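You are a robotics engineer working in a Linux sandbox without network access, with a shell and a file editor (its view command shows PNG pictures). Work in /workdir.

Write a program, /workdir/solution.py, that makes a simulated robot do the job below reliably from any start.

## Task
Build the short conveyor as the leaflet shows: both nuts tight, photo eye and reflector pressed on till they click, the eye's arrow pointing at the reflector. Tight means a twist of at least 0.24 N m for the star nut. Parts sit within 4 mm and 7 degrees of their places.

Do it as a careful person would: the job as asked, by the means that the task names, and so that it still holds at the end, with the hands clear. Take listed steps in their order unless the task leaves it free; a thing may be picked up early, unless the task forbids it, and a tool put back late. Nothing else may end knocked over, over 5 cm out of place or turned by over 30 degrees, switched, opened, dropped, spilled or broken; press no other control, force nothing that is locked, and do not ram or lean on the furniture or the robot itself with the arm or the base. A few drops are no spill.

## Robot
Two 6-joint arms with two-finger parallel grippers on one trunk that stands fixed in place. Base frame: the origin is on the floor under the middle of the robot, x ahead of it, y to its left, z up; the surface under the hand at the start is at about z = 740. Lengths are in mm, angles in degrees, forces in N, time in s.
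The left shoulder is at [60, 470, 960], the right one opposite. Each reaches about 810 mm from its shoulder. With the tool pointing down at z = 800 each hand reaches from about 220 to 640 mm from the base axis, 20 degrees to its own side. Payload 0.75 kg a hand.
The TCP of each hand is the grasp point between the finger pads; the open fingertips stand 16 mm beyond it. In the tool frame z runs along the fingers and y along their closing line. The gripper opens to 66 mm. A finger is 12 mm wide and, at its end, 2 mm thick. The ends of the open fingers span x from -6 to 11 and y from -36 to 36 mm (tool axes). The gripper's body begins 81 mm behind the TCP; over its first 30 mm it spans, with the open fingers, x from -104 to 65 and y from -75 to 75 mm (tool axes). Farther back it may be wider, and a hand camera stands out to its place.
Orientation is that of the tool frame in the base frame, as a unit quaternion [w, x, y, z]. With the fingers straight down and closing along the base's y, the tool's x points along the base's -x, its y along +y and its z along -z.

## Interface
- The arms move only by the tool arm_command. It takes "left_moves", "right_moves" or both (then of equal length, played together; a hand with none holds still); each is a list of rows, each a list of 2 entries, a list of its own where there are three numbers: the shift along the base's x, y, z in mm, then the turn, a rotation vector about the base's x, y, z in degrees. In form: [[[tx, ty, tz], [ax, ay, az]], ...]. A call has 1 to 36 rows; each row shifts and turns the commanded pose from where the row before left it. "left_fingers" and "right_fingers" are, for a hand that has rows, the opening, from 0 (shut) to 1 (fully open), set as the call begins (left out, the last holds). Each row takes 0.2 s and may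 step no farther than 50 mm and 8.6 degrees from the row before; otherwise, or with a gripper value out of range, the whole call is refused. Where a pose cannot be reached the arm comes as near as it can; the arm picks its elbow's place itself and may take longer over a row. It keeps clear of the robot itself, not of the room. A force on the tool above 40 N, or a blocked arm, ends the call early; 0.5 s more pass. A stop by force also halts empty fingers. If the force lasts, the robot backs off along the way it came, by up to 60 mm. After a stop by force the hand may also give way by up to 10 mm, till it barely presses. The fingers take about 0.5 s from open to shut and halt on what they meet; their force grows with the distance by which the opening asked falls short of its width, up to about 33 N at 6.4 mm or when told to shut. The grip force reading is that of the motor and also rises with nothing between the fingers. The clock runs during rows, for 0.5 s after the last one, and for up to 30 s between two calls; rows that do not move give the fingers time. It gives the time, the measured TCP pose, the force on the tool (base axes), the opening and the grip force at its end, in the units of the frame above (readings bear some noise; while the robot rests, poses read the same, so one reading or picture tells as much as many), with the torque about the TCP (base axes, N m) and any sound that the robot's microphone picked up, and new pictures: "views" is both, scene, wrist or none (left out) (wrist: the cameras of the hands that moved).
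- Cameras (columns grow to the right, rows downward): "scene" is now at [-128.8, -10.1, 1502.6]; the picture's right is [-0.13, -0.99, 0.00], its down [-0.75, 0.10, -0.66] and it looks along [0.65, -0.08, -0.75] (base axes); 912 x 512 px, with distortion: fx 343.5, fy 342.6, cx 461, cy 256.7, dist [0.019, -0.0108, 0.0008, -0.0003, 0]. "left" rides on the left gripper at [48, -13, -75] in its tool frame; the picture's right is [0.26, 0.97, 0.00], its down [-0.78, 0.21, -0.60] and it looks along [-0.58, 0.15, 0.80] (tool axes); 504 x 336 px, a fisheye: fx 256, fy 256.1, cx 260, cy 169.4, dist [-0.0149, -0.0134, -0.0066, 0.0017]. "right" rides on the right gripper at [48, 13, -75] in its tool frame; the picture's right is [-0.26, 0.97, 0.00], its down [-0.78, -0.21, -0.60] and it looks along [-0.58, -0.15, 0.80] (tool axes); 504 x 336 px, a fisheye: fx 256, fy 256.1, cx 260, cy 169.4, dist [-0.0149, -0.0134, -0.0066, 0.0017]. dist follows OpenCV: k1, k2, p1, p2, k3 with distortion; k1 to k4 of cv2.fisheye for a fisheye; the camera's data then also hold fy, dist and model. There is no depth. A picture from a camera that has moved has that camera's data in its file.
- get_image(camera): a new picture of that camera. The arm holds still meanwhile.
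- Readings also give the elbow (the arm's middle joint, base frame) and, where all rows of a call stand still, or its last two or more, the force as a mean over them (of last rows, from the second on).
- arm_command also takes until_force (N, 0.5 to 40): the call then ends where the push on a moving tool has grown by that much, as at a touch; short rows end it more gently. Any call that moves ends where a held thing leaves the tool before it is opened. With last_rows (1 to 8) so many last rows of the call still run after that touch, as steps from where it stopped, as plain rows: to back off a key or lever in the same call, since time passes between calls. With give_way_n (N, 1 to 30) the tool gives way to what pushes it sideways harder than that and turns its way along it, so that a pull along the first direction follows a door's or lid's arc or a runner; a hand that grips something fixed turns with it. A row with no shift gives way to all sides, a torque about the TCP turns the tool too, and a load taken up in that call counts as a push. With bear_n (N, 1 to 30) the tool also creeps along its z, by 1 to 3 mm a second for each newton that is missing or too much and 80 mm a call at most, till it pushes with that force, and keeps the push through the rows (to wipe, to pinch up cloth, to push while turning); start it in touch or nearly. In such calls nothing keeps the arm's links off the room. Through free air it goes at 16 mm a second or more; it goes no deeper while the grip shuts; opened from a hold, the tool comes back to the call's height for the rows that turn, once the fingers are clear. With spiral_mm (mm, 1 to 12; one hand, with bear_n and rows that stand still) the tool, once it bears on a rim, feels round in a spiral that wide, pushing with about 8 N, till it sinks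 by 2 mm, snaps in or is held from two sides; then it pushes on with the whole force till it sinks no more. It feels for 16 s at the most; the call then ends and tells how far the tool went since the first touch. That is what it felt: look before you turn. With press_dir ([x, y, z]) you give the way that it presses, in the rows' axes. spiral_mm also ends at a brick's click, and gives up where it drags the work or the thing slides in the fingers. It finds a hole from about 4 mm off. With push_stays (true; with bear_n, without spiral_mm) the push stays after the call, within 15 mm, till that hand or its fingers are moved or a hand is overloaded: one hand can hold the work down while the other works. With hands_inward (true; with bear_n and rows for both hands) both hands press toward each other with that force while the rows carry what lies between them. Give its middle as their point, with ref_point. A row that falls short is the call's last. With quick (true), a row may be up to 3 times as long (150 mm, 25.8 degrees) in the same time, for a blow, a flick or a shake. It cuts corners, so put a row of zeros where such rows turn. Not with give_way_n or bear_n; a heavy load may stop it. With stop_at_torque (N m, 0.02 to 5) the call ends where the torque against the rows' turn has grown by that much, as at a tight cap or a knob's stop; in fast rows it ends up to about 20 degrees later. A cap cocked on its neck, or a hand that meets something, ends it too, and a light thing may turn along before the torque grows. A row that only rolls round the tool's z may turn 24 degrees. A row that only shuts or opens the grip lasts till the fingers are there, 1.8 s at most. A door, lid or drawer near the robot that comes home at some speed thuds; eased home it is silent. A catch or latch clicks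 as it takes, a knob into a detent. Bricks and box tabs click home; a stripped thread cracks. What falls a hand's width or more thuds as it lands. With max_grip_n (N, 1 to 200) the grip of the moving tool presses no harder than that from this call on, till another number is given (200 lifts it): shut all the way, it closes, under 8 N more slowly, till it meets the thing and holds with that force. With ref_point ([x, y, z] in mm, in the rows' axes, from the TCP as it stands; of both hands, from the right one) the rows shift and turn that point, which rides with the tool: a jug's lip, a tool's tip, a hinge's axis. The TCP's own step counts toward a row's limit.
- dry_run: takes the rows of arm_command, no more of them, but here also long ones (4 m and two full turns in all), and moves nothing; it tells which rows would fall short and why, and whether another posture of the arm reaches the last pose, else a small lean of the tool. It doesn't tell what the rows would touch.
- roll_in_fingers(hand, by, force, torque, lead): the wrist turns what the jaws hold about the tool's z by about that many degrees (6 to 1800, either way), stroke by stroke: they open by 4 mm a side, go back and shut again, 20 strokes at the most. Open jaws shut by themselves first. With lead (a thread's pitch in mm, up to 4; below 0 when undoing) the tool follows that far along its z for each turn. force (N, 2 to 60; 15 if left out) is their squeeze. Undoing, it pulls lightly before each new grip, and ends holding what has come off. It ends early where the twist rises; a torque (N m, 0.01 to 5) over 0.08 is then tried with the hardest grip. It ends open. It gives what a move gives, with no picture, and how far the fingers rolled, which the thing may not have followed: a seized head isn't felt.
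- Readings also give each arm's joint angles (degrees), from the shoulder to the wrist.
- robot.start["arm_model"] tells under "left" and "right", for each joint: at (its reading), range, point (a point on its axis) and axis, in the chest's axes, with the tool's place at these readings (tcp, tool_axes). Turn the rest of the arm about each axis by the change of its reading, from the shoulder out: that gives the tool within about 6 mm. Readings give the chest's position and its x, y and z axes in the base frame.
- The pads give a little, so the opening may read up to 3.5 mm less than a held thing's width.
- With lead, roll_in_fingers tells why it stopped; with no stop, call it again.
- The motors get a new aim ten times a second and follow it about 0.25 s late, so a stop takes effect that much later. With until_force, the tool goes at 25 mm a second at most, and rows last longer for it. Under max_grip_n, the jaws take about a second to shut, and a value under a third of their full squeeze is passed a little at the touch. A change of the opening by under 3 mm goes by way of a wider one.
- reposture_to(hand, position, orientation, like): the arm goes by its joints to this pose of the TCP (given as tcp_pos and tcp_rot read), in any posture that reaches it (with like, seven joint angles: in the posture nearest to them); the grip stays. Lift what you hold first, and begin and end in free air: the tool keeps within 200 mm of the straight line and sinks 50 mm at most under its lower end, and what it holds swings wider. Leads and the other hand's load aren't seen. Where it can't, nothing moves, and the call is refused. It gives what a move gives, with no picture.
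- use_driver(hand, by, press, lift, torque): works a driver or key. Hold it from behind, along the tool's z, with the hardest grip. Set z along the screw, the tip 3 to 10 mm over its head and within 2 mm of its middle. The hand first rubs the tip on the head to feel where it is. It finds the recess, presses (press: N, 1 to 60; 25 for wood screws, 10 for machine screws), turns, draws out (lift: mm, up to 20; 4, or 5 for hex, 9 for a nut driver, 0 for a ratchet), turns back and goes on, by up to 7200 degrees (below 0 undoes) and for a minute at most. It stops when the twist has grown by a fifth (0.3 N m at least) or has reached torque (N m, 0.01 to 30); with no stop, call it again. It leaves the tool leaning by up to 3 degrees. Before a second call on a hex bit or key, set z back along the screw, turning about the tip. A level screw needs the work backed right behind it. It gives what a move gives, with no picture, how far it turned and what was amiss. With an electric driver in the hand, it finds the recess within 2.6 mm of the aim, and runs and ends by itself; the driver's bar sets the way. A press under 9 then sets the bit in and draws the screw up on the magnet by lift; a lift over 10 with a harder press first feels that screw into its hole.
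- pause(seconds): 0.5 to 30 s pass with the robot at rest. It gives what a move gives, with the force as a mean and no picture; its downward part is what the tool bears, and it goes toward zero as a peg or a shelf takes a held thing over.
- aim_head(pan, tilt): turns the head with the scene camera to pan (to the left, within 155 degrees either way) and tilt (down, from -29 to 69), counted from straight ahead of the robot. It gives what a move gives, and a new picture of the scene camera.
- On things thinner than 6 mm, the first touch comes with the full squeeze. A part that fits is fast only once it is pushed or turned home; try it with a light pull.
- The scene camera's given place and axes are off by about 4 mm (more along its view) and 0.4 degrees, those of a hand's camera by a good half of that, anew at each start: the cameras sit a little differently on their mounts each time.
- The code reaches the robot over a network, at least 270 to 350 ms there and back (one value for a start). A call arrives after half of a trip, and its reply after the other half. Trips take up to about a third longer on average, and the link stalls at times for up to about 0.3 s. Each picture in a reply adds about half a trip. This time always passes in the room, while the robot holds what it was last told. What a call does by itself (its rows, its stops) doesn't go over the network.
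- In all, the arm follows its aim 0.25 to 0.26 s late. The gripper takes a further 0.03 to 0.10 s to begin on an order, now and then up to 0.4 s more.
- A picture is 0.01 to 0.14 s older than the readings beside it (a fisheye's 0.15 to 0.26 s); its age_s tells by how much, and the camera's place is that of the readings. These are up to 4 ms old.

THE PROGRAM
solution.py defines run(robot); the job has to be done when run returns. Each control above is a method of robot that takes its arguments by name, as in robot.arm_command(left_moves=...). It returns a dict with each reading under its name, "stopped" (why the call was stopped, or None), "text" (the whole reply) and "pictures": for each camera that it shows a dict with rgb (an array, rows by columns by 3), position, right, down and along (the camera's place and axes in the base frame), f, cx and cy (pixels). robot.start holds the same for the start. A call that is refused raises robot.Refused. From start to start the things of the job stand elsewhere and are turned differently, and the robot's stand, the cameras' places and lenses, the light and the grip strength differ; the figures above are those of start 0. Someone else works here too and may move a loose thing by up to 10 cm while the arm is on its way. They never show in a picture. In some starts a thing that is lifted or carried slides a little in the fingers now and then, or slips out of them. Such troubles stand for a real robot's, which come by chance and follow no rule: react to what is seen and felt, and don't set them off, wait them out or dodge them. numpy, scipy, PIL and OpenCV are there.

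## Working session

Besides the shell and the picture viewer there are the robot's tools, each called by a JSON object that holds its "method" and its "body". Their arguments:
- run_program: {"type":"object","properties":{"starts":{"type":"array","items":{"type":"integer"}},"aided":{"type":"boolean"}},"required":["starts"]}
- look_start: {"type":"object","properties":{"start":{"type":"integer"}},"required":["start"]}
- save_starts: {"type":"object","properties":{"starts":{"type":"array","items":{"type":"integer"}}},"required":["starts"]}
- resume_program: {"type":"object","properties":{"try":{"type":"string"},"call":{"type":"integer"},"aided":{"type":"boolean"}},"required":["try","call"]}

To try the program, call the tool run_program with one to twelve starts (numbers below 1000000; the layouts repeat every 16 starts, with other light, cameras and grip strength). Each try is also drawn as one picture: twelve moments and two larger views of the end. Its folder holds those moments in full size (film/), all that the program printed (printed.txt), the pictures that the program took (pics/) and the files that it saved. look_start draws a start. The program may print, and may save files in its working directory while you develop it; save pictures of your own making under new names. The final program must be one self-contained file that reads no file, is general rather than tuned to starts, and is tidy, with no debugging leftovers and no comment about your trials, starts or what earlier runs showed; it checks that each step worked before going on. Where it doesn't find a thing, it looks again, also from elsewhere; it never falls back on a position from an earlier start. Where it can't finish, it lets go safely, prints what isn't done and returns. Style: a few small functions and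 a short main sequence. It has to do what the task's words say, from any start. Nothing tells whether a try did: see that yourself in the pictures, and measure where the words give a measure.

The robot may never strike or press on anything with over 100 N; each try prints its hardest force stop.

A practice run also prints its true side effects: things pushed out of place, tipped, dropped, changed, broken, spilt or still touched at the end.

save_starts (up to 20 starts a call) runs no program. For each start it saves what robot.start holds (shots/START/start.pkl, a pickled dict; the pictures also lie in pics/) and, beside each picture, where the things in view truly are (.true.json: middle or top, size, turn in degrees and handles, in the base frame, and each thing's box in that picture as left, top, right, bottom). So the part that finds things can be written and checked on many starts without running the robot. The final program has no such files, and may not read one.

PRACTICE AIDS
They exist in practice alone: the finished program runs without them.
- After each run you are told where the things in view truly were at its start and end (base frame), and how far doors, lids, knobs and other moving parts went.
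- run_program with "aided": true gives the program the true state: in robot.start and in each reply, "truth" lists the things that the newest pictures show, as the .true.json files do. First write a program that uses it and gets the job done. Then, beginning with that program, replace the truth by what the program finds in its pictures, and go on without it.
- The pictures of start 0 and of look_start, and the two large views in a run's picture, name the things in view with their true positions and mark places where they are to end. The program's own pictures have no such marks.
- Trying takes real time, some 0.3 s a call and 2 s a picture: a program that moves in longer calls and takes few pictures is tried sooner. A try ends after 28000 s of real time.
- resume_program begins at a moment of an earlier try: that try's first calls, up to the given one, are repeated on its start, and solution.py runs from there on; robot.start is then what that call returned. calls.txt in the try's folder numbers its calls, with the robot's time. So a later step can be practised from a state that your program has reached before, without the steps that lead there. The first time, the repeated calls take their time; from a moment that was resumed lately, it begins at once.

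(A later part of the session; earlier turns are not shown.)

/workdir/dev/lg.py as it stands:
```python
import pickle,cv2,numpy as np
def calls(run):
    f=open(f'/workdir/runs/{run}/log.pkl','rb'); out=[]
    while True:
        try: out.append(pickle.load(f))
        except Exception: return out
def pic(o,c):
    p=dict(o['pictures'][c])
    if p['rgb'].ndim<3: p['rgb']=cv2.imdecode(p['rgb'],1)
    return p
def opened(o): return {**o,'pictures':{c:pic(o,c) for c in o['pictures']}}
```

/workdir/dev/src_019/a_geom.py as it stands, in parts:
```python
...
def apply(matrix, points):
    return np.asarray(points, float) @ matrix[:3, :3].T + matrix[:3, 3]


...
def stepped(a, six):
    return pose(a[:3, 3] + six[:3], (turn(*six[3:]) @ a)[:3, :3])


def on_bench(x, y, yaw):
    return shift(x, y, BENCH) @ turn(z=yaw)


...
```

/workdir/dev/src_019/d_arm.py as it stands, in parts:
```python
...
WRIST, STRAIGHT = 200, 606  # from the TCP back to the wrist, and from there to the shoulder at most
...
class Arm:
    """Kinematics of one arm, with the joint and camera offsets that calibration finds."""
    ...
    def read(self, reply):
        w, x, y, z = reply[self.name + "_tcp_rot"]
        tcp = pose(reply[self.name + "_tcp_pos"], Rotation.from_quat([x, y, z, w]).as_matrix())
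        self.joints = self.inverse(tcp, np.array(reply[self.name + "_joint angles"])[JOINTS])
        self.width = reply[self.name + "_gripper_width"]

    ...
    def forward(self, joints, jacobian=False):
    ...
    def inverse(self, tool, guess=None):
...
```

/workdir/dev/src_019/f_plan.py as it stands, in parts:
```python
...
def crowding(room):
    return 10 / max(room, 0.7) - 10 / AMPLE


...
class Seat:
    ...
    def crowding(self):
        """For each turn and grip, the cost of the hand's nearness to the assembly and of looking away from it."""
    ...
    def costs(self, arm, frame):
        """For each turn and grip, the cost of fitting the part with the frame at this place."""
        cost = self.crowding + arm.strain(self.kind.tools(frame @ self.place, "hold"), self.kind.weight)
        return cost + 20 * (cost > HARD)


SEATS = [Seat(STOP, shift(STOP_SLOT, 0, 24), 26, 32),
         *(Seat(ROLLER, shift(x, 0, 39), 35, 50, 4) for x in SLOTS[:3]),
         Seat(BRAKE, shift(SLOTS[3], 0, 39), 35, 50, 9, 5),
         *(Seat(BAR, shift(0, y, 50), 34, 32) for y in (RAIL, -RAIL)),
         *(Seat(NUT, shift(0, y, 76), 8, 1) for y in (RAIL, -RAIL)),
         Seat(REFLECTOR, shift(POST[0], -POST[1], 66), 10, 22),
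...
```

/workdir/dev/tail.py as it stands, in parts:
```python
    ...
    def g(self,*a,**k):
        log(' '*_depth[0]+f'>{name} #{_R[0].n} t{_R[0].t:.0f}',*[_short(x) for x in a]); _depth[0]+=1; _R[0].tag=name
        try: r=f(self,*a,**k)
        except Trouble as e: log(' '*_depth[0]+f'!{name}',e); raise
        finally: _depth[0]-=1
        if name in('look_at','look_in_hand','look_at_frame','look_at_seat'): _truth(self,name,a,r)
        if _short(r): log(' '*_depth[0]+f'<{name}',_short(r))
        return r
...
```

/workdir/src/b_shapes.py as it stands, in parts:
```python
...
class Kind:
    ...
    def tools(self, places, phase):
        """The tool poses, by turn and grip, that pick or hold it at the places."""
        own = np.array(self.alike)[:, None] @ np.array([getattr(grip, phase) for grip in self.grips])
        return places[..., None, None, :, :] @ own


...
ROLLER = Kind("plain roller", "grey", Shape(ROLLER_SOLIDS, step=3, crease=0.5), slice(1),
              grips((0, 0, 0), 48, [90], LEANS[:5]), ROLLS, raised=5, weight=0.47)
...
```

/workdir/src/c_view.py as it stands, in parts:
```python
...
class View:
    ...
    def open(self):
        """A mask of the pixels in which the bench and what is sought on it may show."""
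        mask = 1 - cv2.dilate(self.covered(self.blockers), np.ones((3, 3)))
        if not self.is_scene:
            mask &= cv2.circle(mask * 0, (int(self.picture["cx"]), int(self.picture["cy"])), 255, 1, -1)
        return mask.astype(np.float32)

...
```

{"method": "run_program", "body": {"starts": [120,121,122,123,124,125,126,127,128,129,130,131], "aided": true}}

```text
start 120: the program ran to its end; ended at 1833 s after 720 calls; force stops 1, the hardest at 40 N; side effects: none; picture: runs/020_start120/film.png
truly, at the start (base frame, mm): conveyor frame middle [547.0, 82.0, 782.0], turned -87.0 degrees; plain roller middle [352.0, 381.0, 769.0], turned 7.0 degrees; plain roller middle [511.0, 400.0, 769.0], turned 7.0 degrees; plain roller middle [590.0, 409.0, 769.0], turned 7.0 degrees; brake roller middle [431.0, 390.0, 769.0], turned 7.0 degrees; end stop middle [506.0, -248.0, 770.0], turned -178.0 degrees; guide bar middle [303.0, 48.0, 753.0], turned -88.0 degrees; guide bar middle [356.0, 62.0, 753.0], turned -94.0 degrees; star nut middle [560.0, -210.0, 750.0], turned 127.0 degrees; star nut middle [452.0, -298.0, 750.0], turned -86.0 degrees; photo eye middle [373.0, -176.0, 759.0], turned 150.0 degrees; reflector middle [420.0, -366.0, 762.0], turned -73.0 degrees; roller cradle middle [471.0, 395.0, 746.0], turned -83.0 degrees
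truly, at the end (base frame, mm): conveyor frame middle [365.0, 35.0, 780.0], turned -169.0 degrees; plain roller middle [327.0, 26.0, 775.0], turned 0.0 degrees; plain roller middle [476.0, 56.0, 778.0], turned 11.0 degrees; plain roller middle [402.0, 42.0, 776.0], turned 0.0 degrees; brake roller middle [253.0, 12.0, 774.0], turned -168.0 degrees; end stop middle [212.0, 4.0, 790.0], turned -169.0 degrees; guide bar middle [381.0, -45.0, 801.0], turned -169.0 degrees; guide bar middle [349.0, 115.0, 801.0], turned 11.0 degrees; star nut middle [348.0, 115.0, 823.0], turned -11.0 degrees; star nut middle [380.0, -45.0, 824.0], turned -23.0 degrees; photo eye middle [273.0, -93.0, 821.0], turned -169.0 degrees; reflector middle [231.0, 119.0, 824.0], turned -168.0 degrees; roller cradle middle [469.0, 395.0, 746.0], turned -84.0 degrees
Trouble: stopped in row 1 (right hand): the force on the tool passed its limit at 40 N (the readings are from after the stop); the commanded pose is now the measured one
sim 1832 cpu 124

start 121: the program ran to its end; ended at 625 s after 205 calls; force stops 0; side effects: none; picture: runs/020_start121/film.png
truly, at the start (base frame, mm): conveyor frame middle [529.0, -42.0, 782.0], turned -88.0 degrees; plain roller middle [439.0, 249.0, 769.0], turned 15.0 degrees; plain roller middle [593.0, 292.0, 769.0], turned 15.0 degrees; plain roller middle [671.0, 313.0, 769.0], turned 15.0 degrees; brake roller middle [516.0, 270.0, 769.0], turned 15.0 degrees; end stop middle [559.0, -389.0, 770.0], turned 163.0 degrees; guide bar middle [314.0, -76.0, 753.0], turned -90.0 degrees; guide bar middle [371.0, -78.0, 753.0], turned -89.0 degrees; star nut middle [467.0, -297.0, 750.0], turned -167.0 degrees; star nut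 middle [415.0, -495.0, 750.0], turned -130.0 degrees; photo eye middle [357.0, -314.0, 759.0], turned -148.0 degrees; reflector middle [311.0, -389.0, 762.0], turned 20.0 degrees; roller cradle middle [555.0, 281.0, 746.0], turned -75.0 degrees
truly, at the end (base frame, mm): conveyor frame middle [529.0, -42.0, 782.0], turned -88.0 degrees; plain roller middle [439.0, 249.0, 769.0], turned 15.0 degrees; plain roller middle [593.0, 292.0, 769.0], turned 15.0 degrees; plain roller middle [671.0, 313.0, 769.0], turned 15.0 degrees; brake roller middle [516.0, 270.0, 769.0], turned 15.0 degrees; end stop middle [559.0, -389.0, 770.0], turned 163.0 degrees; guide bar middle [539.0, 481.0, 753.0], turned 0.0 degrees; guide bar middle [488.0, -602.0, 753.0], turned -180.0 degrees; star nut middle [314.0, 241.0, 750.0], turned -119.0 degrees; star nut middle [417.0, -493.0, 750.0], turned -122.0 degrees; photo eye middle [357.0, -314.0, 759.0], turned -148.0 degrees; reflector middle [295.0, -345.0, 748.0], turned 20.0 degrees
Trouble: the reflector isn't where it was
Trouble: the reflector isn't where it was
Trouble: the reflector isn't where it was
Trouble: the reflector isn't where it was
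Trouble: the reflector isn't where it was
Trouble: the reflector isn't where it was
Trouble: the reflector isn't where it was
Not done: the end stop
Not done: the plain roller
Not done: the plain roller
Not done: the plain roller
Not done: the brake roller
Not done: the guide bar
Not done: the guide bar
Not done: the star nut
Not done: the star nut
Not done: the reflector
Not done: the photo eye
sim 625 cpu 98

start 122: the program ran to its end; ended at 1817 s after 717 calls; force stops 0; side effects: none; picture: runs/020_start122/film.png
truly, at the start (base frame, mm): conveyor frame middle [551.0, 73.0, 782.0], turned -86.0 degrees; plain roller middle [396.0, 405.0, 769.0], turned 3.0 degrees; plain roller middle [555.0, 414.0, 769.0], turned 3.0 degrees; plain roller middle [635.0, 418.0, 769.0], turned 3.0 degrees; brake roller middle [475.0, 410.0, 769.0], turned 3.0 degrees; end stop middle [603.0, -224.0, 770.0], turned 108.0 degrees; guide bar middle [311.0, 89.0, 753.0], turned -85.0 degrees; guide bar middle [381.0, 94.0, 753.0], turned -92.0 degrees; star nut middle [516.0, -143.0, 750.0], turned 83.0 degrees; star nut middle [464.0, -324.0, 750.0], turned -85.0 degrees; photo eye middle [479.0, -236.0, 759.0], turned -6.0 degrees; reflector middle [443.0, -158.0, 762.0], turned 144.0 degrees; roller cradle middle [515.0, 412.0, 746.0], turned -87.0 degrees
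truly, at the end (base frame, mm): conveyor frame middle [366.0, 29.0, 780.0], turned -170.0 degrees; plain roller middle [329.0, 21.0, 775.0], turned 0.0 degrees; plain roller middle [478.0, 50.0, 778.0], turned 10.0 degrees; plain roller middle [402.0, 37.0, 776.0], turned 0.0 degrees; brake roller middle [253.0, 8.0, 774.0], turned -170.0 degrees; end stop middle [212.0, 1.0, 790.0], turned -170.0 degrees; guide bar middle [380.0, -51.0, 801.0], turned -170.0 degrees; guide bar middle [351.0, 110.0, 801.0], turned 10.0 degrees; star nut middle [351.0, 110.0, 823.0], turned -68.0 degrees; star nut middle [379.0, -52.0, 824.0], turned -12.0 degrees; photo eye middle [272.0, -97.0, 821.0], turned -170.0 degrees; reflector middle [234.0, 116.0, 824.0], turned -169.0 degrees
sim 1817 cpu 130

start 123: the program ran to its end; ended at 1805 s after 702 calls; force stops 0; side effects: none; picture: runs/020_start123/film.png
truly, at the start (base frame, mm): conveyor frame middle [521.0, -28.0, 782.0], turned -87.0 degrees; plain roller middle [340.0, 313.0, 769.0], turned 7.0 degrees; plain roller middle [499.0, 332.0, 769.0], turned 7.0 degrees; plain roller middle [579.0, 342.0, 769.0], turned 7.0 degrees; brake roller middle [420.0, 322.0, 769.0], turned 7.0 degrees; end stop middle [696.0, -294.0, 770.0], turned 113.0 degrees; guide bar middle [294.0, 18.0, 753.0], turned -89.0 degrees; guide bar middle [348.0, -66.0, 753.0], turned -86.0 degrees; star nut middle [563.0, -288.0, 750.0], turned -19.0 degrees; star nut middle [538.0, -391.0, 750.0], turned -34.0 degrees; photo eye middle [449.0, -308.0, 759.0], turned -6.0 degrees; reflector middle [375.0, -352.0, 762.0], turned 28.0 degrees; roller cradle middle [459.0, 327.0, 746.0], turned -83.0 degrees
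truly, at the end (base frame, mm): conveyor frame middle [375.0, 29.0, 780.0], turned -171.0 degrees; plain roller middle [413.0, 34.0, 776.0], turned 0.0 degrees; plain roller middle [337.0, 24.0, 775.0], turned 9.0 degrees; plain roller middle [488.0, 46.0, 778.0], turned 9.0 degrees; brake roller middle [262.0, 11.0, 774.0], turned -171.0 degrees; end stop middle [220.0, 5.0, 790.0], turned -171.0 degrees; guide bar middle [362.0, 111.0, 801.0], turned 9.0 degrees; guide bar middle [387.0, -52.0, 801.0], turned -171.0 degrees; star nut middle [361.0, 110.0, 824.0], turned 49.0 degrees; star nut middle [387.0, -52.0, 824.0], turned -13.0 degrees; photo eye middle [279.0, -96.0, 821.0], turned -171.0 degrees; reflector middle [245.0, 118.0, 824.0], turned 10.0 degrees
Trouble: TEST drop
Trouble: TEST drop
sim 1805 cpu 142

start 124: the program ran to its end; ended at 1604 s after 628 calls; force stops 0; side effects: none; picture: runs/020_start124/film.png
truly, at the start (base frame, mm): conveyor frame middle [550.0, 26.0, 782.0], turned -91.0 degrees; plain roller middle [331.0, 368.0, 769.0], turned 3.0 degrees; plain roller middle [491.0, 377.0, 769.0], turned 3.0 degrees; plain roller middle [570.0, 381.0, 769.0], turned 3.0 degrees; brake roller middle [411.0, 372.0, 769.0], turned 3.0 degrees; end stop middle [676.0, -338.0, 770.0], turned 57.0 degrees; guide bar middle [310.0, -59.0, 753.0], turned 86.0 degrees; guide bar middle [394.0, 26.0, 753.0], turned -90.0 degrees; star nut middle [406.0, -312.0, 750.0], turned -64.0 degrees; star nut middle [471.0, -404.0, 750.0], turned 21.0 degrees; photo eye middle [339.0, -270.0, 759.0], turned 92.0 degrees; reflector middle [314.0, -351.0, 762.0], turned 100.0 degrees; roller cradle middle [451.0, 375.0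, 746.0], turned -87.0 degrees
truly, at the end (base frame, mm): conveyor frame middle [369.0, 29.0, 780.0], turned -170.0 degrees; plain roller middle [332.0, 21.0, 775.0], turned 0.0 degrees; plain roller middle [408.0, 33.0, 776.0], turned 9.0 degrees; plain roller middle [482.0, 47.0, 778.0], turned 9.0 degrees; brake roller middle [257.0, 9.0, 774.0], turned -170.0 degrees; end stop middle [216.0, 3.0, 790.0], turned -170.0 degrees; guide bar middle [382.0, -52.0, 801.0], turned 9.0 degrees; guide bar middle [356.0, 109.0, 801.0], turned 10.0 degrees; star nut middle [382.0, -52.0, 824.0], turned -76.0 degrees; star nut middle [297.0, 144.0, 756.0], turned -133.0 degrees; photo eye middle [339.0, -270.0, 759.0], turned 92.0 degrees; reflector middle [414.0, 512.0, 762.0], turned -180.0 degrees; roller cradle middle [451.0, 375.0, 746.0], turned -87.0 degrees
Trouble: TEST drop
Trouble: TEST drop
Trouble: the star nut isn't where it was
Trouble: the star nut isn't where it was
Trouble: the star nut isn't where it was
Trouble: the star nut isn't where it was
Trouble: the star nut isn't where it was
Trouble: the star nut isn't where it was
Not done: the star nut
Not done: the reflector
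Not done: the photo eye
sim 1604 cpu 139

start 125: the program ran to its end; ended at 2183 s after 889 calls; force stops 3, the hardest at 40 N; side effects: none; picture: runs/020_start125/film.png
truly, at the start (base frame, mm): conveyor frame middle [524.0, 110.0, 782.0], turned -93.0 degrees; plain roller middle [444.0, 402.0, 769.0], turned 8.0 degrees; plain roller middle [602.0, 425.0, 769.0], turned 8.0 degrees; plain roller middle [681.0, 437.0, 769.0], turned 8.0 degrees; brake roller middle [523.0, 413.0, 769.0], turned 8.0 degrees; end stop middle [392.0, -347.0, 770.0], turned -166.0 degrees; guide bar middle [291.0, 147.0, 753.0], turned 93.0 degrees; guide bar middle [352.0, 132.0, 753.0], turned -85.0 degrees; star nut middle [625.0, -158.0, 750.0], turned -126.0 degrees; star nut middle [616.0, -286.0, 750.0], turned 131.0 degrees; photo eye middle [326.0, -97.0, 759.0], turned -76.0 degrees; reflector middle [320.0, -160.0, 762.0], turned -170.0 degrees
truly, at the end (base frame, mm): conveyor frame middle [371.0, 30.0, 780.0], turned -170.0 degrees; plain roller middle [482.0, 52.0, 778.0], turned 10.0 degrees; plain roller middle [407.0, 38.0, 776.0], turned 0.0 degrees; plain roller middle [333.0, 24.0, 775.0], turned -169.0 degrees; brake roller middle [258.0, 8.0, 774.0], turned 10.0 degrees; end stop middle [218.0, 1.0, 790.0], turned 10.0 degrees; guide bar middle [385.0, -50.0, 801.0], turned 10.0 degrees; guide bar middle [355.0, 110.0, 801.0], turned -169.0 degrees; star nut middle [355.0, 111.0, 824.0], turned -136.0 degrees; star nut middle [385.0, -51.0, 824.0], turned 115.0 degrees; photo eye middle [278.0, -97.0, 821.0], turned -169.0 degrees; reflector middle [238.0, 115.0, 824.0], turned -169.0 degrees
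Trouble: stopped in row 7 (left hand): the held thing left the tool; the commanded pose is now the measured one
Trouble: TEST drop
Trouble: the plain roller doesn't go into its seat
Trouble: stopped in row 3 (left hand): the force on the tool passed its limit at 40 N (the readings are from after the stop); the commanded pose is now the measured one
Trouble: stopped in row 3 (left hand): the force on the tool passed its limit at 40 N (the readings are from after the stop); the commanded pose is now the measured one
Trouble: TEST drop
Trouble: TEST drop
sim 2183 cpu 165

start 126: the program ran to its end; ended at 2326 s after 917 calls; force stops 12, the hardest at 40 N; side effects: none; picture: runs/020_start126/film.png
truly, at the start (base frame, mm): conveyor frame middle [624.0, -51.0, 782.0], turned 88.0 degrees; plain roller middle [472.0, 258.0, 769.0], turned 11.0 degrees; plain roller middle [629.0, 289.0, 769.0], turned 11.0 degrees; plain roller middle [708.0, 305.0, 769.0], turned 11.0 degrees; brake roller middle [551.0, 274.0, 769.0], turned 11.0 degrees; end stop middle [790.0, -354.0, 770.0], turned 62.0 degrees; guide bar middle [412.0, -62.0, 753.0], turned -84.0 degrees; guide bar middle [467.0, -76.0, 753.0], turned -90.0 degrees; star nut middle [514.0, -311.0, 750.0], turned -115.0 degrees; star nut middle [572.0, -349.0, 750.0], turned 81.0 degrees; photo eye middle [451.0, -297.0, 759.0], turned -116.0 degrees; reflector middle [496.0, -492.0, 762.0], turned -144.0 degrees; roller cradle middle [590.0, 282.0, 746.0], turned -79.0 degrees
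truly, at the end (base frame, mm): conveyor frame middle [437.0, 48.0, 779.0], turned 180.0 degrees; plain roller middle [551.0, 46.0, 777.0], turned 0.0 degrees; plain roller middle [475.0, 48.0, 776.0], turned -180.0 degrees; plain roller middle [399.0, 49.0, 775.0], turned 180.0 degrees; brake roller middle [323.0, 49.0, 773.0], turned 0.0 degrees; end stop middle [280.0, 48.0, 789.0], turned 180.0 degrees; guide bar middle [437.0, -35.0, 800.0], turned 180.0 degrees; guide bar middle [437.0, 129.0, 800.0], turned 0.0 degrees; star nut middle [436.0, -34.0, 823.0], turned -142.0 degrees; star nut middle [437.0, 130.0, 823.0], turned 157.0 degrees; photo eye middle [322.0, -60.0, 820.0], turned -180.0 degrees; reflector middle [323.0, 156.0, 823.0], turned 179.0 degrees
Trouble: TEST drop
Trouble: TEST drop
Trouble: TEST drop
Trouble: TEST drop
sim 2326 cpu 191

start 127: the program ran to its end; ended at 867 s after 377 calls; force stops 7, the hardest at 40 N; side effects: none; picture: runs/020_start127/film.png
truly, at the start (base frame, mm): conveyor frame middle [534.0, -6.0, 782.0], turned -89.0 degrees; plain roller middle [413.0, 359.0, 769.0], turned -13.0 degrees; plain roller middle [569.0, 322.0, 769.0], turned -13.0 degrees; plain roller middle [647.0, 304.0, 769.0], turned -13.0 degrees; brake roller middle [491.0, 341.0, 769.0], turned -13.0 degrees; end stop middle [477.0, -475.0, 770.0], turned 176.0 degrees; guide bar middle [309.0, 40.0, 753.0], turned -89.0 degrees; guide bar middle [370.0, -21.0, 753.0], turned -91.0 degrees; star nut middle [497.0, -230.0, 750.0], turned 112.0 degrees; star nut middle [421.0, -400.0, 750.0], turned 51.0 degrees; photo eye middle [479.0, -346.0, 759.0], turned -71.0 degrees; reflector middle [343.0,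 -380.0, 762.0], turned 177.0 degrees; roller cradle middle [530.0, 332.0, 746.0], turned -103.0 degrees
truly, at the end (base frame, mm): conveyor frame middle [377.0, 26.0, 780.0], turned -171.0 degrees; plain roller middle [409.0, 362.0, 769.0], turned -13.0 degrees; plain roller middle [490.0, 45.0, 777.0], turned 9.0 degrees; plain roller middle [415.0, 33.0, 776.0], turned 9.0 degrees; brake roller middle [486.0, 342.0, 769.0], turned -14.0 degrees; end stop middle [223.0, 1.0, 790.0], turned 9.0 degrees; guide bar middle [527.0, 538.0, 753.0], turned 0.0 degrees; guide bar middle [523.0, -634.0, 753.0], turned 180.0 degrees; star nut middle [351.0, 237.0, 750.0], turned -121.0 degrees; star nut middle [421.0, -400.0, 750.0], turned 51.0 degrees; photo eye middle [479.0, -346.0, 759.0], turned -71.0 degrees; reflector middle [328.0, 326.0, 762.0], turned -90.0 degrees
Trouble: stopped in row 2 (left hand): the force on the tool passed its limit at 40 N (the readings are from after the stop); the commanded pose is now the measured one
Trouble: stopped in row 2 (left hand): the force on the tool passed its limit at 40 N (the readings are from after the stop); the commanded pose is now the measured one
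Trouble: stopped in row 2 (left hand): the force on the tool passed its limit at 40 N (the readings are from after the stop); the commanded pose is now the measured one
Trouble: stopped in row 2 (left hand): the force on the tool passed its limit at 40 N (the readings are from after the stop); the commanded pose is now the measured one
Trouble: stopped in row 3 (left hand): the force on the tool passed its limit at 40 N (the readings are from after the stop); the commanded pose is now the measured one
Trouble: stopped in row 9 (left hand): the force on the tool passed its limit at 40 N (the readings are from after the stop); the commanded pose is now the measured one
Trouble: stopped in row 8 (left hand): the force on the tool passed its limit at 40 N (the readings are from after the stop); the commanded pose is now the measured one
Not done: the plain roller
Not done: the brake roller
Not done: the guide bar
Not done: the guide bar
Not done: the star nut
Not done: the star nut
Not done: the reflector
Not done: the photo eye
sim 867 cpu 87

start 128: the program ran to its end; ended at 1809 s after 678 calls; force stops 0; side effects: none; picture: runs/020_start128/film.png
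truly, at the start (base frame, mm): conveyor frame middle [544.0, -78.0, 782.0], turned -88.0 degrees; plain roller middle [366.0, 273.0, 769.0], turned -3.0 degrees; plain roller middle [526.0, 264.0, 769.0], turned -3.0 degrees; plain roller middle [606.0, 259.0, 769.0], turned -3.0 degrees; brake roller middle [446.0, 268.0, 769.0], turned -3.0 degrees; end stop middle [562.0, -453.0, 770.0], turned 79.0 degrees; guide bar middle [297.0, -46.0, 753.0], turned -89.0 degrees; guide bar middle [349.0, -111.0, 753.0], turned 90.0 degrees; star nut middle [473.0, -308.0, 750.0], turned -145.0 degrees; star nut middle [553.0, -305.0, 750.0], turned -129.0 degrees; photo eye middle [307.0, -379.0, 759.0], turned 30.0 degrees; reflector middle [318.0, -445.0, 762.0], turned 81.0 degrees; roller cradle middle [486.0, 266.0, 746.0], turned -93.0 degrees
truly, at the end (base frame, mm): conveyor frame middle [369.0, 35.0, 780.0], turned -179.0 degrees; plain roller middle [484.0, 35.0, 777.0], turned 0.0 degrees; plain roller middle [407.0, 34.0, 776.0], turned 1.0 degrees; plain roller middle [332.0, 34.0, 775.0], turned -179.0 degrees; brake roller middle [255.0, 32.0, 774.0], turned -179.0 degrees; end stop middle [212.0, 31.0, 790.0], turned -179.0 degrees; guide bar middle [368.0, 117.0, 801.0], turned 1.0 degrees; guide bar middle [370.0, -47.0, 801.0], turned 1.0 degrees; star nut middle [367.0, 117.0, 824.0], turned -82.0 degrees; star nut middle [370.0, -47.0, 824.0], turned -138.0 degrees; photo eye middle [256.0, -75.0, 821.0], turned -179.0 degrees; reflector middle [252.0, 141.0, 824.0], turned -179.0 degrees
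Trouble: stopped in row 1 (left hand): the held thing left the tool; the commanded pose is now the measured one
sim 1809 cpu 121

start 129: the program ran to its end; ended at 1779 s after 690 calls; force stops 0; side effects: none; picture: runs/020_start129/film.png
truly, at the start (base frame, mm): conveyor frame middle [512.0, 47.0, 782.0], turned -88.0 degrees; plain roller middle [425.0, 383.0, 769.0], turned 4.0 degrees; plain roller middle [584.0, 396.0, 769.0], turned 4.0 degrees; plain roller middle [664.0, 402.0, 769.0], turned 4.0 degrees; brake roller middle [504.0, 390.0, 769.0], turned 4.0 degrees; end stop middle [653.0, -296.0, 770.0], turned 148.0 degrees; guide bar middle [302.0, 69.0, 753.0], turned -88.0 degrees; guide bar middle [351.0, 14.0, 753.0], turned -88.0 degrees; star nut middle [436.0, -217.0, 750.0], turned -5.0 degrees; star nut middle [525.0, -202.0, 750.0], turned -173.0 degrees; photo eye middle [304.0, -257.0, 759.0], turned -46.0 degrees; reflector middle [418.0, -281.0, 762.0], turned -67.0 degrees
truly, at the end (base frame, mm): conveyor frame middle [365.0, 31.0, 780.0], turned -171.0 degrees; plain roller middle [328.0, 25.0, 775.0], turned 0.0 degrees; plain roller middle [478.0, 50.0, 778.0], turned 9.0 degrees; plain roller middle [403.0, 38.0, 776.0], turned -170.0 degrees; brake roller middle [252.0, 12.0, 774.0], turned -170.0 degrees; end stop middle [212.0, 6.0, 790.0], turned -171.0 degrees; guide bar middle [351.0, 112.0, 801.0], turned 10.0 degrees; guide bar middle [379.0, -49.0, 801.0], turned -171.0 degrees; star nut middle [378.0, -50.0, 824.0], turned -15.0 degrees; star nut middle [351.0, 112.0, 823.0], turned -147.0 degrees; photo eye middle [270.0, -94.0, 821.0], turned -170.0 degrees; reflector middle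 [234.0, 119.0, 824.0], turned -171.0 degrees
sim 1779 cpu 119

start 130: the program ran to its end; ended at 1751 s after 724 calls; force stops 0; side effects: none; picture: runs/020_start130/film.png
truly, at the start (base frame, mm): conveyor frame middle [543.0, -73.0, 782.0], turned -95.0 degrees; plain roller middle [399.0, 222.0, 769.0], turned 14.0 degrees; plain roller middle [554.0, 260.0, 769.0], turned 14.0 degrees; plain roller middle [632.0, 279.0, 769.0], turned 14.0 degrees; brake roller middle [477.0, 241.0, 769.0], turned 14.0 degrees; end stop middle [616.0, -459.0, 770.0], turned 89.0 degrees; guide bar middle [301.0, -76.0, 753.0], turned -87.0 degrees; guide bar middle [364.0, -75.0, 753.0], turned -88.0 degrees; star nut middle [482.0, -345.0, 750.0], turned -123.0 degrees; star nut middle [387.0, -388.0, 750.0], turned -104.0 degrees; photo eye middle [353.0, -309.0, 759.0], turned -64.0 degrees; reflector middle [430.0, -522.0, 762.0], turned -19.0 degrees; roller cradle middle [515.0, 250.0, 746.0], turned -76.0 degrees
truly, at the end (base frame, mm): conveyor frame middle [390.0, -3.0, 782.0], turned -166.0 degrees; plain roller middle [426.0, 7.0, 778.0], turned 14.0 degrees; plain roller middle [501.0, 24.0, 778.0], turned 14.0 degrees; plain roller middle [354.0, -14.0, 778.0], turned -166.0 degrees; brake roller middle [280.0, -33.0, 778.0], turned -166.0 degrees; end stop middle [240.0, -43.0, 795.0], turned -166.0 degrees; guide bar middle [370.0, 76.0, 803.0], turned 14.0 degrees; guide bar middle [411.0, -83.0, 803.0], turned -166.0 degrees; star nut middle [410.0, -82.0, 826.0], turned -128.0 degrees; star nut middle [370.0, 76.0, 826.0], turned -5.0 degrees; photo eye middle [306.0, -136.0, 825.0], turned -165.0 degrees; reflector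 middle [253.0, 73.0, 828.0], turned -165.0 degrees
sim 1751 cpu 109

start 131: the program ran to its end; ended at 1794 s after 688 calls; force stops 1, the hardest at 40 N; side effects: none; picture: runs/020_start131/film.png
truly, at the start (base frame, mm): conveyor frame middle [527.0, 35.0, 782.0], turned -89.0 degrees; plain roller middle [400.0, 388.0, 769.0], turned -4.0 degrees; plain roller middle [560.0, 377.0, 769.0], turned -4.0 degrees; plain roller middle [640.0, 372.0, 769.0], turned -4.0 degrees; brake roller middle [480.0, 383.0, 769.0], turned -4.0 degrees; end stop middle [696.0, -314.0, 770.0], turned -136.0 degrees; guide bar middle [309.0, -37.0, 753.0], turned -87.0 degrees; guide bar middle [360.0, 14.0, 753.0], turned -91.0 degrees; star nut middle [368.0, -229.0, 750.0], turned 88.0 degrees; star nut middle [466.0, -290.0, 750.0], turned -156.0 degrees; photo eye middle [535.0, -234.0, 759.0], turned 68.0 degrees; reflector middle [357.0, -302.0, 762.0], turned 29.0 degrees; roller cradle middle [520.0, 380.0, 746.0], turned -94.0 degrees
truly, at the end (base frame, mm): conveyor frame middle [371.0, 34.0, 780.0], turned -171.0 degrees; plain roller middle [334.0, 29.0, 775.0], turned -171.0 degrees; plain roller middle [484.0, 51.0, 778.0], turned 9.0 degrees; plain roller middle [409.0, 41.0, 776.0], turned -171.0 degrees; brake roller middle [259.0, 16.0, 774.0], turned -170.0 degrees; end stop middle [217.0, 10.0, 790.0], turned 9.0 degrees; guide bar middle [385.0, -46.0, 801.0], turned -171.0 degrees; guide bar middle [358.0, 115.0, 801.0], turned 9.0 degrees; star nut middle [358.0, 115.0, 824.0], turned 106.0 degrees; star nut middle [384.0, -47.0, 824.0], turned -137.0 degrees; photo eye middle [275.0, -91.0, 821.0], turned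 -171.0 degrees; reflector middle [241.0, 123.0, 824.0], turned 9.0 degrees
sim 1794 cpu 123
```

```bash
cd /workdir; n=$(grep -n '!step' runs/020_start127/dev.txt | head -1 | cut -d: -f1); sed -n $((n-32)),$((n+75))p runs/020_start127/dev.txt | sed -E 's/ +/ /g; s/\[ /[/g; s/ \]/]/g' | grep -vE "^ (<look|!|>look_at_frame|.outlook|>look_in|>insert|>lower|fit|>survey|>find)" | cut -c1-100
```

```text
 T plain roller est-true [-7. 4.6 0.2] yaw -170.6 true -77 tilt 104 [341. 22. 836.]
 T frame est-true [-6.4 4.4 0.3] yaw -170.9 true -171 tilt 1 [377. 26. 780.]
 >travel #346 t802 left [333.3 24. 834.8 99.4 23.]
 . #347 z140 err [-0.4 0.9 -7.8 0.5 0.2 0.4] F [-1. -0. -13.] w 47.4 Mz 0.02 
 . #348 z140 err [-0.2 1.2 4.7 -0.5 0.2 -0.3] F [-15. 26. -6.] w 47.4 Mz 0.01 
 . #349 z95 err [-1.3 0.1 -3.8 0.5 0.2 -0.2] F [7. -11. -1.] w 47.4 Mz -0.03 
 T plain roller est-true [-5.7 3.7 1.7] yaw -171.1 true -3 tilt 90 [337. 22. 824.]
 . #351 z87 err [0.2 -0.8 0.4 -0.3 -0. -0.] F [-14. 24. -1.] w 47.4 Mz 0.02 
 . #352 z82 err [0.7 0.3 -2.6 0.1 0.1 -0.1] F [5. -9. 1.] w 47.4 Mz 0.02 
 . #353 z79 err [-1. 2.3 -2.1 0.6 0.1 0.2] F [12. -22. -8.] w 47.4 Mz -0.02 
 . #354 z94 err [-0.6 1. -1. 0.2 0.1 -0.] F [-16. 27. -4.] w 47.4 Mz -0.02 
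 T plain roller est-true [-5.8 3. 0.9] yaw -170.9 true 76 tilt 86 [339. 22. 829.]
 ~ #356 stopped in row 2 (left hand): the force on the tool passed its limit at 40 N (the readings a
>step #356 t818 1
 >draw_back #356 t818
 . #357 z119 err [-1.6 1.7 -11.4 0.8 0.6 -0.2] F [3. -6. -10.] w 47.4 Mz 0.02 
 >go_on_with_load #357 t820 seat3
 >fit #357 t820 seat3
 >line_up #357 t820 [38. 0. 43. 0. 0.] 34
 >travel #357 t820 left [334. 24.3 837.6 99. 19.1]
 . #358 z128 err [0.2 -0.8 4.7 -0.5 -0.4 0.2] F [-5. 9. -10.] w 47.4 Mz -0.03 
 ~ #359 stopped in row 2 (left hand): the force on the tool passed its limit at 40 N (the readings a
>step #359 t824 2
 >draw_back #359 t824
 . #360 z172 err [-0.7 0.4 -6.7 0.9 0.6 -0.] F [-15. 27. -7.] w 47.4 Mz -0.01 
 >go_on_with_load #360 t826 seat3
 >fit #360 t826 seat3
 >line_up #360 t826 [38. 0. 43. 0. 0.] 34
 >travel #360 t826 left [334. 24.3 837.6 99. 19.1]
 ~ #361 stopped in row 2 (left hand): the force on the tool passed its limit at 40 N (the readings a
>step #361 t828 3
 >draw_back #361 t828
 . #362 z169 err [-2.8 4.1 -8.8 0.8 0.5 -0.2] F [-16. 28. -6.] w 47.4 Mz -0.02 
 >go_on_with_load #362 t830 seat3
 >fit #362 t830 seat3
 >line_up #362 t830 [38. 0. 43. 0. 0.] 34
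 >travel #362 t830 left [334. 24.3 837.6 99. 19.1]
 ~ #363 stopped in row 2 (left hand): the force on the tool passed its limit at 40 N (the readings a
>step #363 t832 4
 >draw_back #363 t832
 . #364 z174 err [-1.2 0.5 -9.8 0.9 0.8 -0.] F [-6. 11. -3.] w 47.4 Mz -0.02 
 >go_on_with_load #364 t834 seat3
 >fit #364 t834 seat3
 >line_up #364 t834 [38. 0. 43. 0. 0.] 34
 >travel #364 t834 left [334. 24.3 837.6 99. 19.1]
 ~ #365 stopped in row 3 (left hand): the force on the tool passed its limit at 40 N (the readings a
>step #365 t836 5
 >draw_back #365 t836
 ~ #366 stopped in row 9 (left hand): the force on the tool passed its limit at 40 N (the readings a
>step #366 t839 6
 >draw_back #366 t839
 ~ #367 stopped in row 8 (left hand): the force on the tool passed its limit at 40 N (the readings a
>stand_clear #367 t842
 >draw_back #367 t842
 . #368 z172 err [1.2 -3.8 -20.2 -2.1 -0.9 -0.1] F [2. -3. -15.] w 47.4 Mz -0.14 
 >put_away #368 t844
```

```bash
cd /workdir && for s in 120 125 126 131; do echo == $s; grep -B2 -E "~ .*passed its limit" runs/020_start$s/dev.txt | sed -E 's/ +/ /g; s/\[ /[/g; s/ \]/]/g' | cut -c1-110 | grep -v '^--' | head -12; done
```

```text
== 120
 . #55 z48 err [2.5 5.4 8.5 1.4 -1. -0.2] F [6. 8. 11.] w 27.0 Mz -0.04 
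 . #56 z48 err [2.9 5.8 7.7 1.5 -0.9 -0.3] F [-6. -4. 16.] w 27.0 Mz -0.11 
 ~ #57 stopped in row 1 (right hand): the force on the tool passed its limit at 40 N (the readings are from af
== 125
 T plain roller est-true [1.5 2.4 2.] yaw -170.3 true 178 tilt 81 [335. 21. 829.]
 fit 0495_13 0.76 [0.5 -0.1 0.1 0. -0. -0.1]
 ~ #496 stopped in row 3 (left hand): the force on the tool passed its limit at 40 N (the readings are from af
 >travel #497 t1134 left [337.5 22.7 839.4 100.3 16.2]
 . #498 z129 err [-0. 0.4 1. -0.6 -0.2 -0.3] F [-4. 7. -2.] w 47.5 Mz -0.04 
 ~ #499 stopped in row 3 (left hand): the force on the tool passed its limit at 40 N (the readings are from af
 <lower True
 <work_in True
 ~ #673 the right tool went since the first touch: [0.6, 0.5, -0.9] | stopped in row 4 (right hand): the force
== 126
 . #494 z82 err [0.4 0.9 4.3 0.4 -0.3 -0.] F [1. 7. 12.] w 19.8 Mz -0.11 
 <lower False
 ~ #495 the right tool went since the first touch: [-0.2, 0.2, -1.1] | stopped in row 4 (right hand): the forc
 . #496 z78 err [0.5 1.1 6.8 0.1 -0.3 0.1] F [2. 10. 18.] w 19.8 Mz -0.19 
 <lower False
 ~ #497 the right tool went since the first touch: [-0.4, 0.4, -0.6] | stopped in row 4 (right hand): the forc
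 . #498 z77 err [-0.4 1. 6.9 0.3 -0.4 0.1] F [9. 17. 3.] w 19.8 Mz -0.12 
 <lower False
 ~ #499 the right tool went since the first touch: [0.1, 0.1, -0.1] | stopped in row 4 (right hand): the force
 . #500 z77 err [-0.2 1. 7. 0.6 -0.6 -0.8] F [-20. -24. 13.] w 19.8 Mz -0.01 
 <lower False
 ~ #501 the right tool went since the first touch: [0.1, 0.5, 0.0] | stopped in row 4 (right hand): the force 
== 131
 <lower True
 <work_in True
 ~ #465 the right tool went since the first touch: [0.2, 0.3, -0.7] | stopped in row 4 (right hand): the force
```

```bash
cd /workdir && cat > dev/tq.py <<'E'
exec(open('/workdir/dev/sol.py').read())
np.set_printoptions(precision=1)
C=calls(sys.argv[1]); h=sys.argv[4]; arm=Arm(h,opened(C[0][4]))
for n,tag,name,kw,o in C[int(sys.argv[2])-1:int(sys.argv[3])+1]:
    j0=arm.joints; T0=arm.forward(j0); arm.read(o); T,J=arm.forward(arm.joints,True)
    F=np.array(o[h+'_wrist_force']); M=np.array(o[h+'_moment']); tau=np.degrees(J[:3].T@F)/1000+J[3:].T@M
    rows=kw.get(h+'_moves',[]); dq=[]
    for r in rows[:3]: T0=stepped(T0,np.r_[r[0],r[1]]); j1=arm.inverse(T0,j0); dq.append((j1-j0)[[1,2,4]]); j0=j1
    print(n,len(rows),*dq,'| q',arm.joints[[1,2,4]].round(),'tau',tau[[1,2,4]],'F %.0f'%np.linalg.norm(F),'st %.0f'%np.linalg.norm(apply(T,(0,0,-WRIST))-arm.shoulder),(o['stopped'] or '')[8:17])
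E
python3 dev/tq.py 020_start127 342 369 left | sed -E 's/ +/ /g; s/\[ /[/g; s/ \]/]/g'; python3 dev/tq.py 020_start125 490 502 left | sed -E 's/ +/ /g; s/\[ /[/g; s/ \]/]/g'
```

```text
341 2 [0.2 0.5 -0.4] [0.1 0.5 -0.3] | q [53. 56. 78.] tau [-10.4 -6.7 -0.7] F 20 st 560 
342 8 [-1.7 -0.4 0.6] [-1.5 -0.7 0.7] [-0.6 -0.3 0.9] | q [51. 54. 84.] tau [6.7 3.3 -0.6] F 13 st 564 
343 4 [-0.9 -0.4 1.3] [-0.9 -0.5 1.4] [-0.8 -0.6 1.5] | q [48. 51. 91.] tau [6.5 3.2 -0.6] F 13 st 570 
344 1 [-0.7 2.1 -2.2] | q [48. 52. 89.] tau [-0.3 -7. -6.7] F 35 st 569 
345 4 [1.7 0.4 -0.8] [1.9 0.1 -0.7] [0.8 0.9 -1.7] | q [49. 56. 83.] tau [-1.4 -1.8 -0.8] F 6 st 561 
346 1 [0. 0. 0.] | q [49. 56. 83.] tau [-1.5 -1.4 -0.3] F 5 st 561 
347 4 [-1.8 -0.6 0.8] [-1.6 -0.9 0.9] [-0.7 -1.1 1.8] | q [47. 53. 88.] tau [6.6 3.2 -0.7] F 13 st 567 
348 6 [4.8 -4.2 3.8] [2.1 -3.9 3.7] [2.3 -4.3 3.9] | q [63. 23. 114.] tau [5.3 6.1 5.] F 31 st 603 
349 5 [-2.5 3.3 -2.7] [1.3 1.1 -1.1] [1.7 0.2 -0.7] | q [65. 29. 106.] tau [-1. -2.2 -2.2] F 13 st 599 
350 1 [0. 0. 0.] | q [65. 29. 106.] tau [-1.2 -2.1 -1.9] F 12 st 598 
351 1 [0.7 -0.9 -0.5] | q [65. 29. 105.] tau [4.4 6.2 5.4] F 28 st 599 
352 1 [0.4 1.1 -0.7] | q [66. 29. 105.] tau [-1.7 -2.1 -1.5] F 10 st 599 
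353 2 [-1.4 0.4 -0.3] [-1.2 0.2 -0.2] | q [66. 30. 104.] tau [0.5 -3.5 -5.1] F 26 st 597 
354 1 [-1.2 -1.3 1.9] | q [65. 28. 107.] tau [5.8 6.9 5.2] F 31 st 599 
355 1 [0. 0. 0.] | q [65. 28. 107.] tau [5.2 6.7 5.4] F 32 st 599 
356 2 [-3.2 7. -5.3] [-2.5 5.1 -4.6] | q [65. 34. 102.] tau [5.2 6.9 5.1] F 29 st 594 in row 2 
357 8 [-1.1 -0. 0.4] [-1. -0.2 0.5] [-0.6 -0.3 0.8] | q [63. 30. 109.] tau [4.1 0.6 -2.2] F 12 st 598 
358 2 [-0.6 -0.8 1.3] [-0.5 -1. 1.4] | q [62. 27. 112.] tau [5.7 3.8 0.9] F 14 st 600 
359 2 [-2.7 5.2 -4.8] [-2.1 3.8 -4.2] | q [58. 36. 103.] tau [-1.7 -3.3 -2.8] F 17 st 592 in row 2 
360 8 [-0.9 -0.4 0.5] [-0.8 -0.5 0.6] [-0.2 -0.9 1.1] | q [60. 23. 114.] tau [5. 6. 5.1] F 32 st 603 
361 2 [-2.2 6.6 -5.8] [-0.5 4.3 -4.7] | q [61. 31. 107.] tau [5.5 6.8 4.9] F 30 st 597 in row 2 
362 8 [-0.9 -0.3 0.5] [-0.8 -0.6 0.6] [-0.2 -1. 1.2] | q [61. 25. 115.] tau [4.9 6.2 5.3] F 33 st 602 
363 2 [-4.2 6.8 -6.5] [-0.9 4.3 -5.4] | q [61. 31. 108.] tau [5.7 7.2 5.4] F 33 st 597 in row 2 
364 8 [-0.9 -0.4 0.5] [-0.8 -0.6 0.6] [-0.2 -1.1 1.2] | q [67. 11. 123.] tau [2. 1.7 1.5] F 13 st 606 
365 4 [-5.2 11.2 -7.6] [-1.7 4.7 -4.3] [-1.1 3.6 -3.8] | q [66. 23. 115.] tau [0.1 0.1 0.2] F 1 st 603 in row 3 
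366 9 [-1. -0.1 0.3] [-0.9 -0.5 0.5] [2.9 -2.2 1.7] | q [66. 25. 117.] tau [5.2 6.3 5.1] F 33 st 602 in row 9 
367 9 [-1. -0.2 0.4] [-0.8 -0.5 0.6] [-0.2 -0.9 1.1] | q [68. 20. 119.] tau [1.4 -3. -6.] F 32 st 604 in row 8 
368 8 [1.8 -2.9 2.] [0.4 -2.2 1.7] [-1.8 2.3 -0.7] | q [69. 11. 124.] tau [5.6 0.8 -3.9] F 16 st 606 
369 22 [-11.8 23.5 -12.8] [-5. 9.8 -5.6] [-3.8 7.5 -4.4] | q [14. 112. 59.] tau [1.3 -4.6 -3.4] F 20 st 385 
489 2 [0.3 1.5 -2.3] [-0.7 -0.7 -1.5] | q [70. 11. 120.] tau [1.6 1.4 1.2] F 10 st 606 
490 1 [0. 0. 0.] | q [70. 11. 120.] tau [1.3 1.2 1.2] F 9 st 606 
491 6 [1.7 -0. -0.2] [0.1 3.3 -1.7] [3.6 -6.4 3.1] | q [71. 21. 114.] tau [-2.2 -3.1 -3.] F 19 st 604 
492 3 [0.8 -2.8 1.5] [0.8 -2.8 1.4] [-1.3 1.5 -0.7] | q [71. 23. 113.] tau [-2.1 -3.2 -3.2] F 20 st 603 
493 3 [0.8 -2.7 1.4] [1.4 -3.9 2.] [-1.1 1.2 -0.7] | q [71. 19. 115.] tau [4.8 4. 2.5] F 19 st 604 
494 1 [-0.6 -2.7 2.2] | q [73. 11. 120.] tau [2.2 1.7 1.2] F 10 st 606 
495 1 [0. 0. 0.] | q [71. 15. 118.] tau [1.9 1.5 0.9] F 7 st 605 
496 4 [-8.5 13.1 -8.2] [-3.3 6.5 -5.] [-2.6 5.1 -4.3] | q [69. 25. 112.] tau [6.2 6.7 5.] F 31 st 602 in row 3 
497 8 [-1.1 0.1 0.3] [-1. -0.2 0.4] [-0.5 -0.4 0.8] | q [69. 17. 120.] tau [3. 3.1 2.7] F 19 st 605 
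498 2 [0.1 -2. 1.7] [-1.5 1.1 -0.] | q [68. 15. 122.] tau [1.2 1.2 1.] F 8 st 606 
499 4 [-7.8 11. -7.2] [-3.1 5.6 -4.6] [-2.5 4.4 -4.] | q [66. 26. 114.] tau [4.7 5.6 4.5] F 28 st 601 in row 3 
500 8 [-1. -0.1 0.4] [-0.9 -0.4 0.5] [-0.4 -0.7 1.] | q [69. 11. 126.] tau [0.8 0.7 0.7] F 7 st 606 
501 5 [6. -12.3 4.4] [2.4 -5.1 0.8] [1.9 -4. 0.2] | q [57. 40. 102.] tau [-1. -7. -7.3] F 39 st 587 
502 1 [-0.8 2.9 -4.3] | q [56. 43. 98.] tau [-0.7 -7. -7.3] F 38 st 583 
```

```bash
cd /workdir && for s in 127 125 128 130; do echo == $s; grep -E "<pick|>fit #" runs/020_start$s/dev.txt | grep -B1 -E "seat[1-4]$" | grep pick | sed -E 's/ +/ /g'; grep -E "<line_up|>line_up" runs/020_start$s/dev.txt | grep -A1 -E " (34|29)$" | sed -E 's/ +/ /g' | grep -v '^--' | paste - - | awk '!s[$4 $5]++' | sed -n 2,5p; done; cat > dev/t63.py <<'E'
exec(open('/workdir/dev/sol.py').read())
np.set_printoptions(precision=1)
C=calls('020_start127'); L,R=[Arm(h,opened(C[0][4])) for h in('left','right')]
fr=on_bench(371,30,189)
print([round(np.degrees(np.arcsin(g.hold[1,2]))) for g in ROLLER.grips])
for s in SEATS[1:5]:
    print(s.costs(L,fr).min(0)); print('   crowd',s.crowding[0])
    t=s.kind.tools(fr@s.place,'hold')[s.costs(L,fr).argmin(0),range(9)]; print('   st',np.linalg.norm(t[:,:3,3]-WRIST*t[:,:3,2]-L.shoulder,axis=1))
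print(L.shoulder)
E
python3 dev/t63.py
```

```text
== 127
 <pick plan(3.9 left g6 [562.6 327.6 778.6 76.7 20. ] None)
 <pick plan(3.0 left g4 [ 635.9 306.8 778.1 -103.1 30. ] None)
 <pick plan(0.4 left g4 [405.1 364.7 778.6 77. 0. ] None)
 >line_up #237 t598 [-114. 0. 43. 0. 30.] 34	 <line_up [479.1 50.1 789.6 88.5 35.8]
 >line_up #270 t664 [-38. 0. 43. 0. 23.] 34	 <line_up [404.7 36.2 790.2 99.1 23.8]
 >line_up #303 t735 [38. 0. 43. 0. 0.] 34	 <line_up [333. 25.5 788.8 99.3 0.8]
 >line_up #325 t771 [38. 1.5 43. 0. 0. ] 34	 <line_up [333.2 23.3 785.8 99.5 11. ]
== 125
 <pick plan(3.9 left g6 [448.1 403. 777.7 93.3 23.1] None)
 <pick plan(1.7 left g5 [607.6 422.3 777.9 95.6 15.6] None)
 <pick plan(6.5 left g4 [682.6 434.9 777.9 97.6 36. ] None)
 <pick plan(2.9 left g4 [517.8 410.7 778.2 97. 0. ] None)
 >line_up #360 t896 [-114. 0. 43. 0. 30.] 34	 <line_up [483.4 51.6 788.7 89. 35.7]
 >line_up #393 t965 [-38. 0. 43. 0. 12.] 34	 <line_up [411.2 37. 787.2 97.7 16.4]
 >line_up #431 t1030 [38. 0. 43. 0. 0.] 34	 <line_up [337.4 22.9 789.4 100. 0.8]
 >line_up #448 t1059 [38. 1.5 43. 0. 0. ] 34	 <line_up [337.4 20.3 788.5 100.5 13.4]
== 128
 <pick plan(4.2 left g5 [370.3 273.8 777.7 86.7 10. ] None)
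 <pick plan(1.2 left g4 [530.2 263.8 778.2 86.6 0. ] None)
 <pick plan(1.5 left g5 [604.6 261. 778. 82.8 24.9] None)
 <pick plan(2.8 left g4 [448.6 268.3 778. 86.7 0.1] None)
 >line_up #245 t640 [-114. 0. 43. 0. 42.] 34	 <line_up [485. 35.8 787.8 83.9 43.1]
 >line_up #276 t702 [-38. 0. 43. 0. 23.] 34	 <line_up [408.3 33.7 792.8 90.3 23.5]
 >line_up #313 t771 [38. 0. 43. 0. 0.] 34	 <line_up [336.2 33.6 788.2 90.7 10.4]
 >line_up #344 t830 [114. 0. 48. 0. 23.] 29	 <line_up [263. 30.5 791. 90.9 22.5]
== 130
 <pick plan(7.2 left g6 [546.6 267.3 777.8 104.2 20. ] None)
 <pick plan(3.2 left g5 [389.8 229. 778.1 102.4 15.6] None)
 <pick plan(2.1 left g5 [620.7 285.7 777.2 99.5 31.5] None)
 <pick plan(4.5 left g5 [464.7 247.5 778. 104.7 10. ] None)
 >line_up #174 t438 [-114. 0. 43. 0. 36.] 34	 <line_up [490.7 32.5 793.1 90.4 41.5]
 >line_up #214 t511 [-38. 0. 43. 0. 30.] 34	 <line_up [418.9 11.8 791.7 99.9 31.5]
 >line_up #240 t548 [-38. 1.5 43. 0. 30. ] 34	 <line_up [419.4 9.5 790.6 103.1 30. ]
 >line_up #256 t572 [-38. -1.5 43. 0. 30. ] 34	 <line_up [419.1 11.5 790.5 106.9 30.5]
[-42, -30, -20, -10, 0, 10, 20, 30, 42]
[36.2  9.8  3.6  6.3  6.2  3.1  2.6 30.3 36.2]
   crowd [13.8 13.8 13.8 13.8 13.8 13.8 13.8 13.8 13.8]
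   st [492.7 472.3 495.5 491.4 523.5 496.6 484.1 472.3 492.7]
[5.4 1.8 1.  1.3 0.9 0.5 1.  1.9 6.4]
   crowd [ 3.6  0.4  0.1  0.   0.   0.1  0.4  0.7 13.8]
   st [462.7 468.9 496.2 526.1 521.2 504.8 496.2 468.9 462.7]
[39.8  1.8  1.   0.8  0.1  0.3  0.7  1.9 39.8]
   crowd [ 3.6  0.4  0.1  0.   0.   0.1  0.4  0.7 13.8]
   st [444.3 428.5 458.2 490.5 523.9 490.5 441.8 428.5 444.3]
[47.8 35.7  6.3  3.8  2.6  4.  32.4 35.5 47.9]
   crowd [13.8 13.8 13.8 13.8 13.8 13.8 13.8 13.8 13.8]
   st [401.2 426.3 458.3 491.7 525.5 491.7 458.3 426.3 401.2]
[ 59.9 470.  960. ]
```

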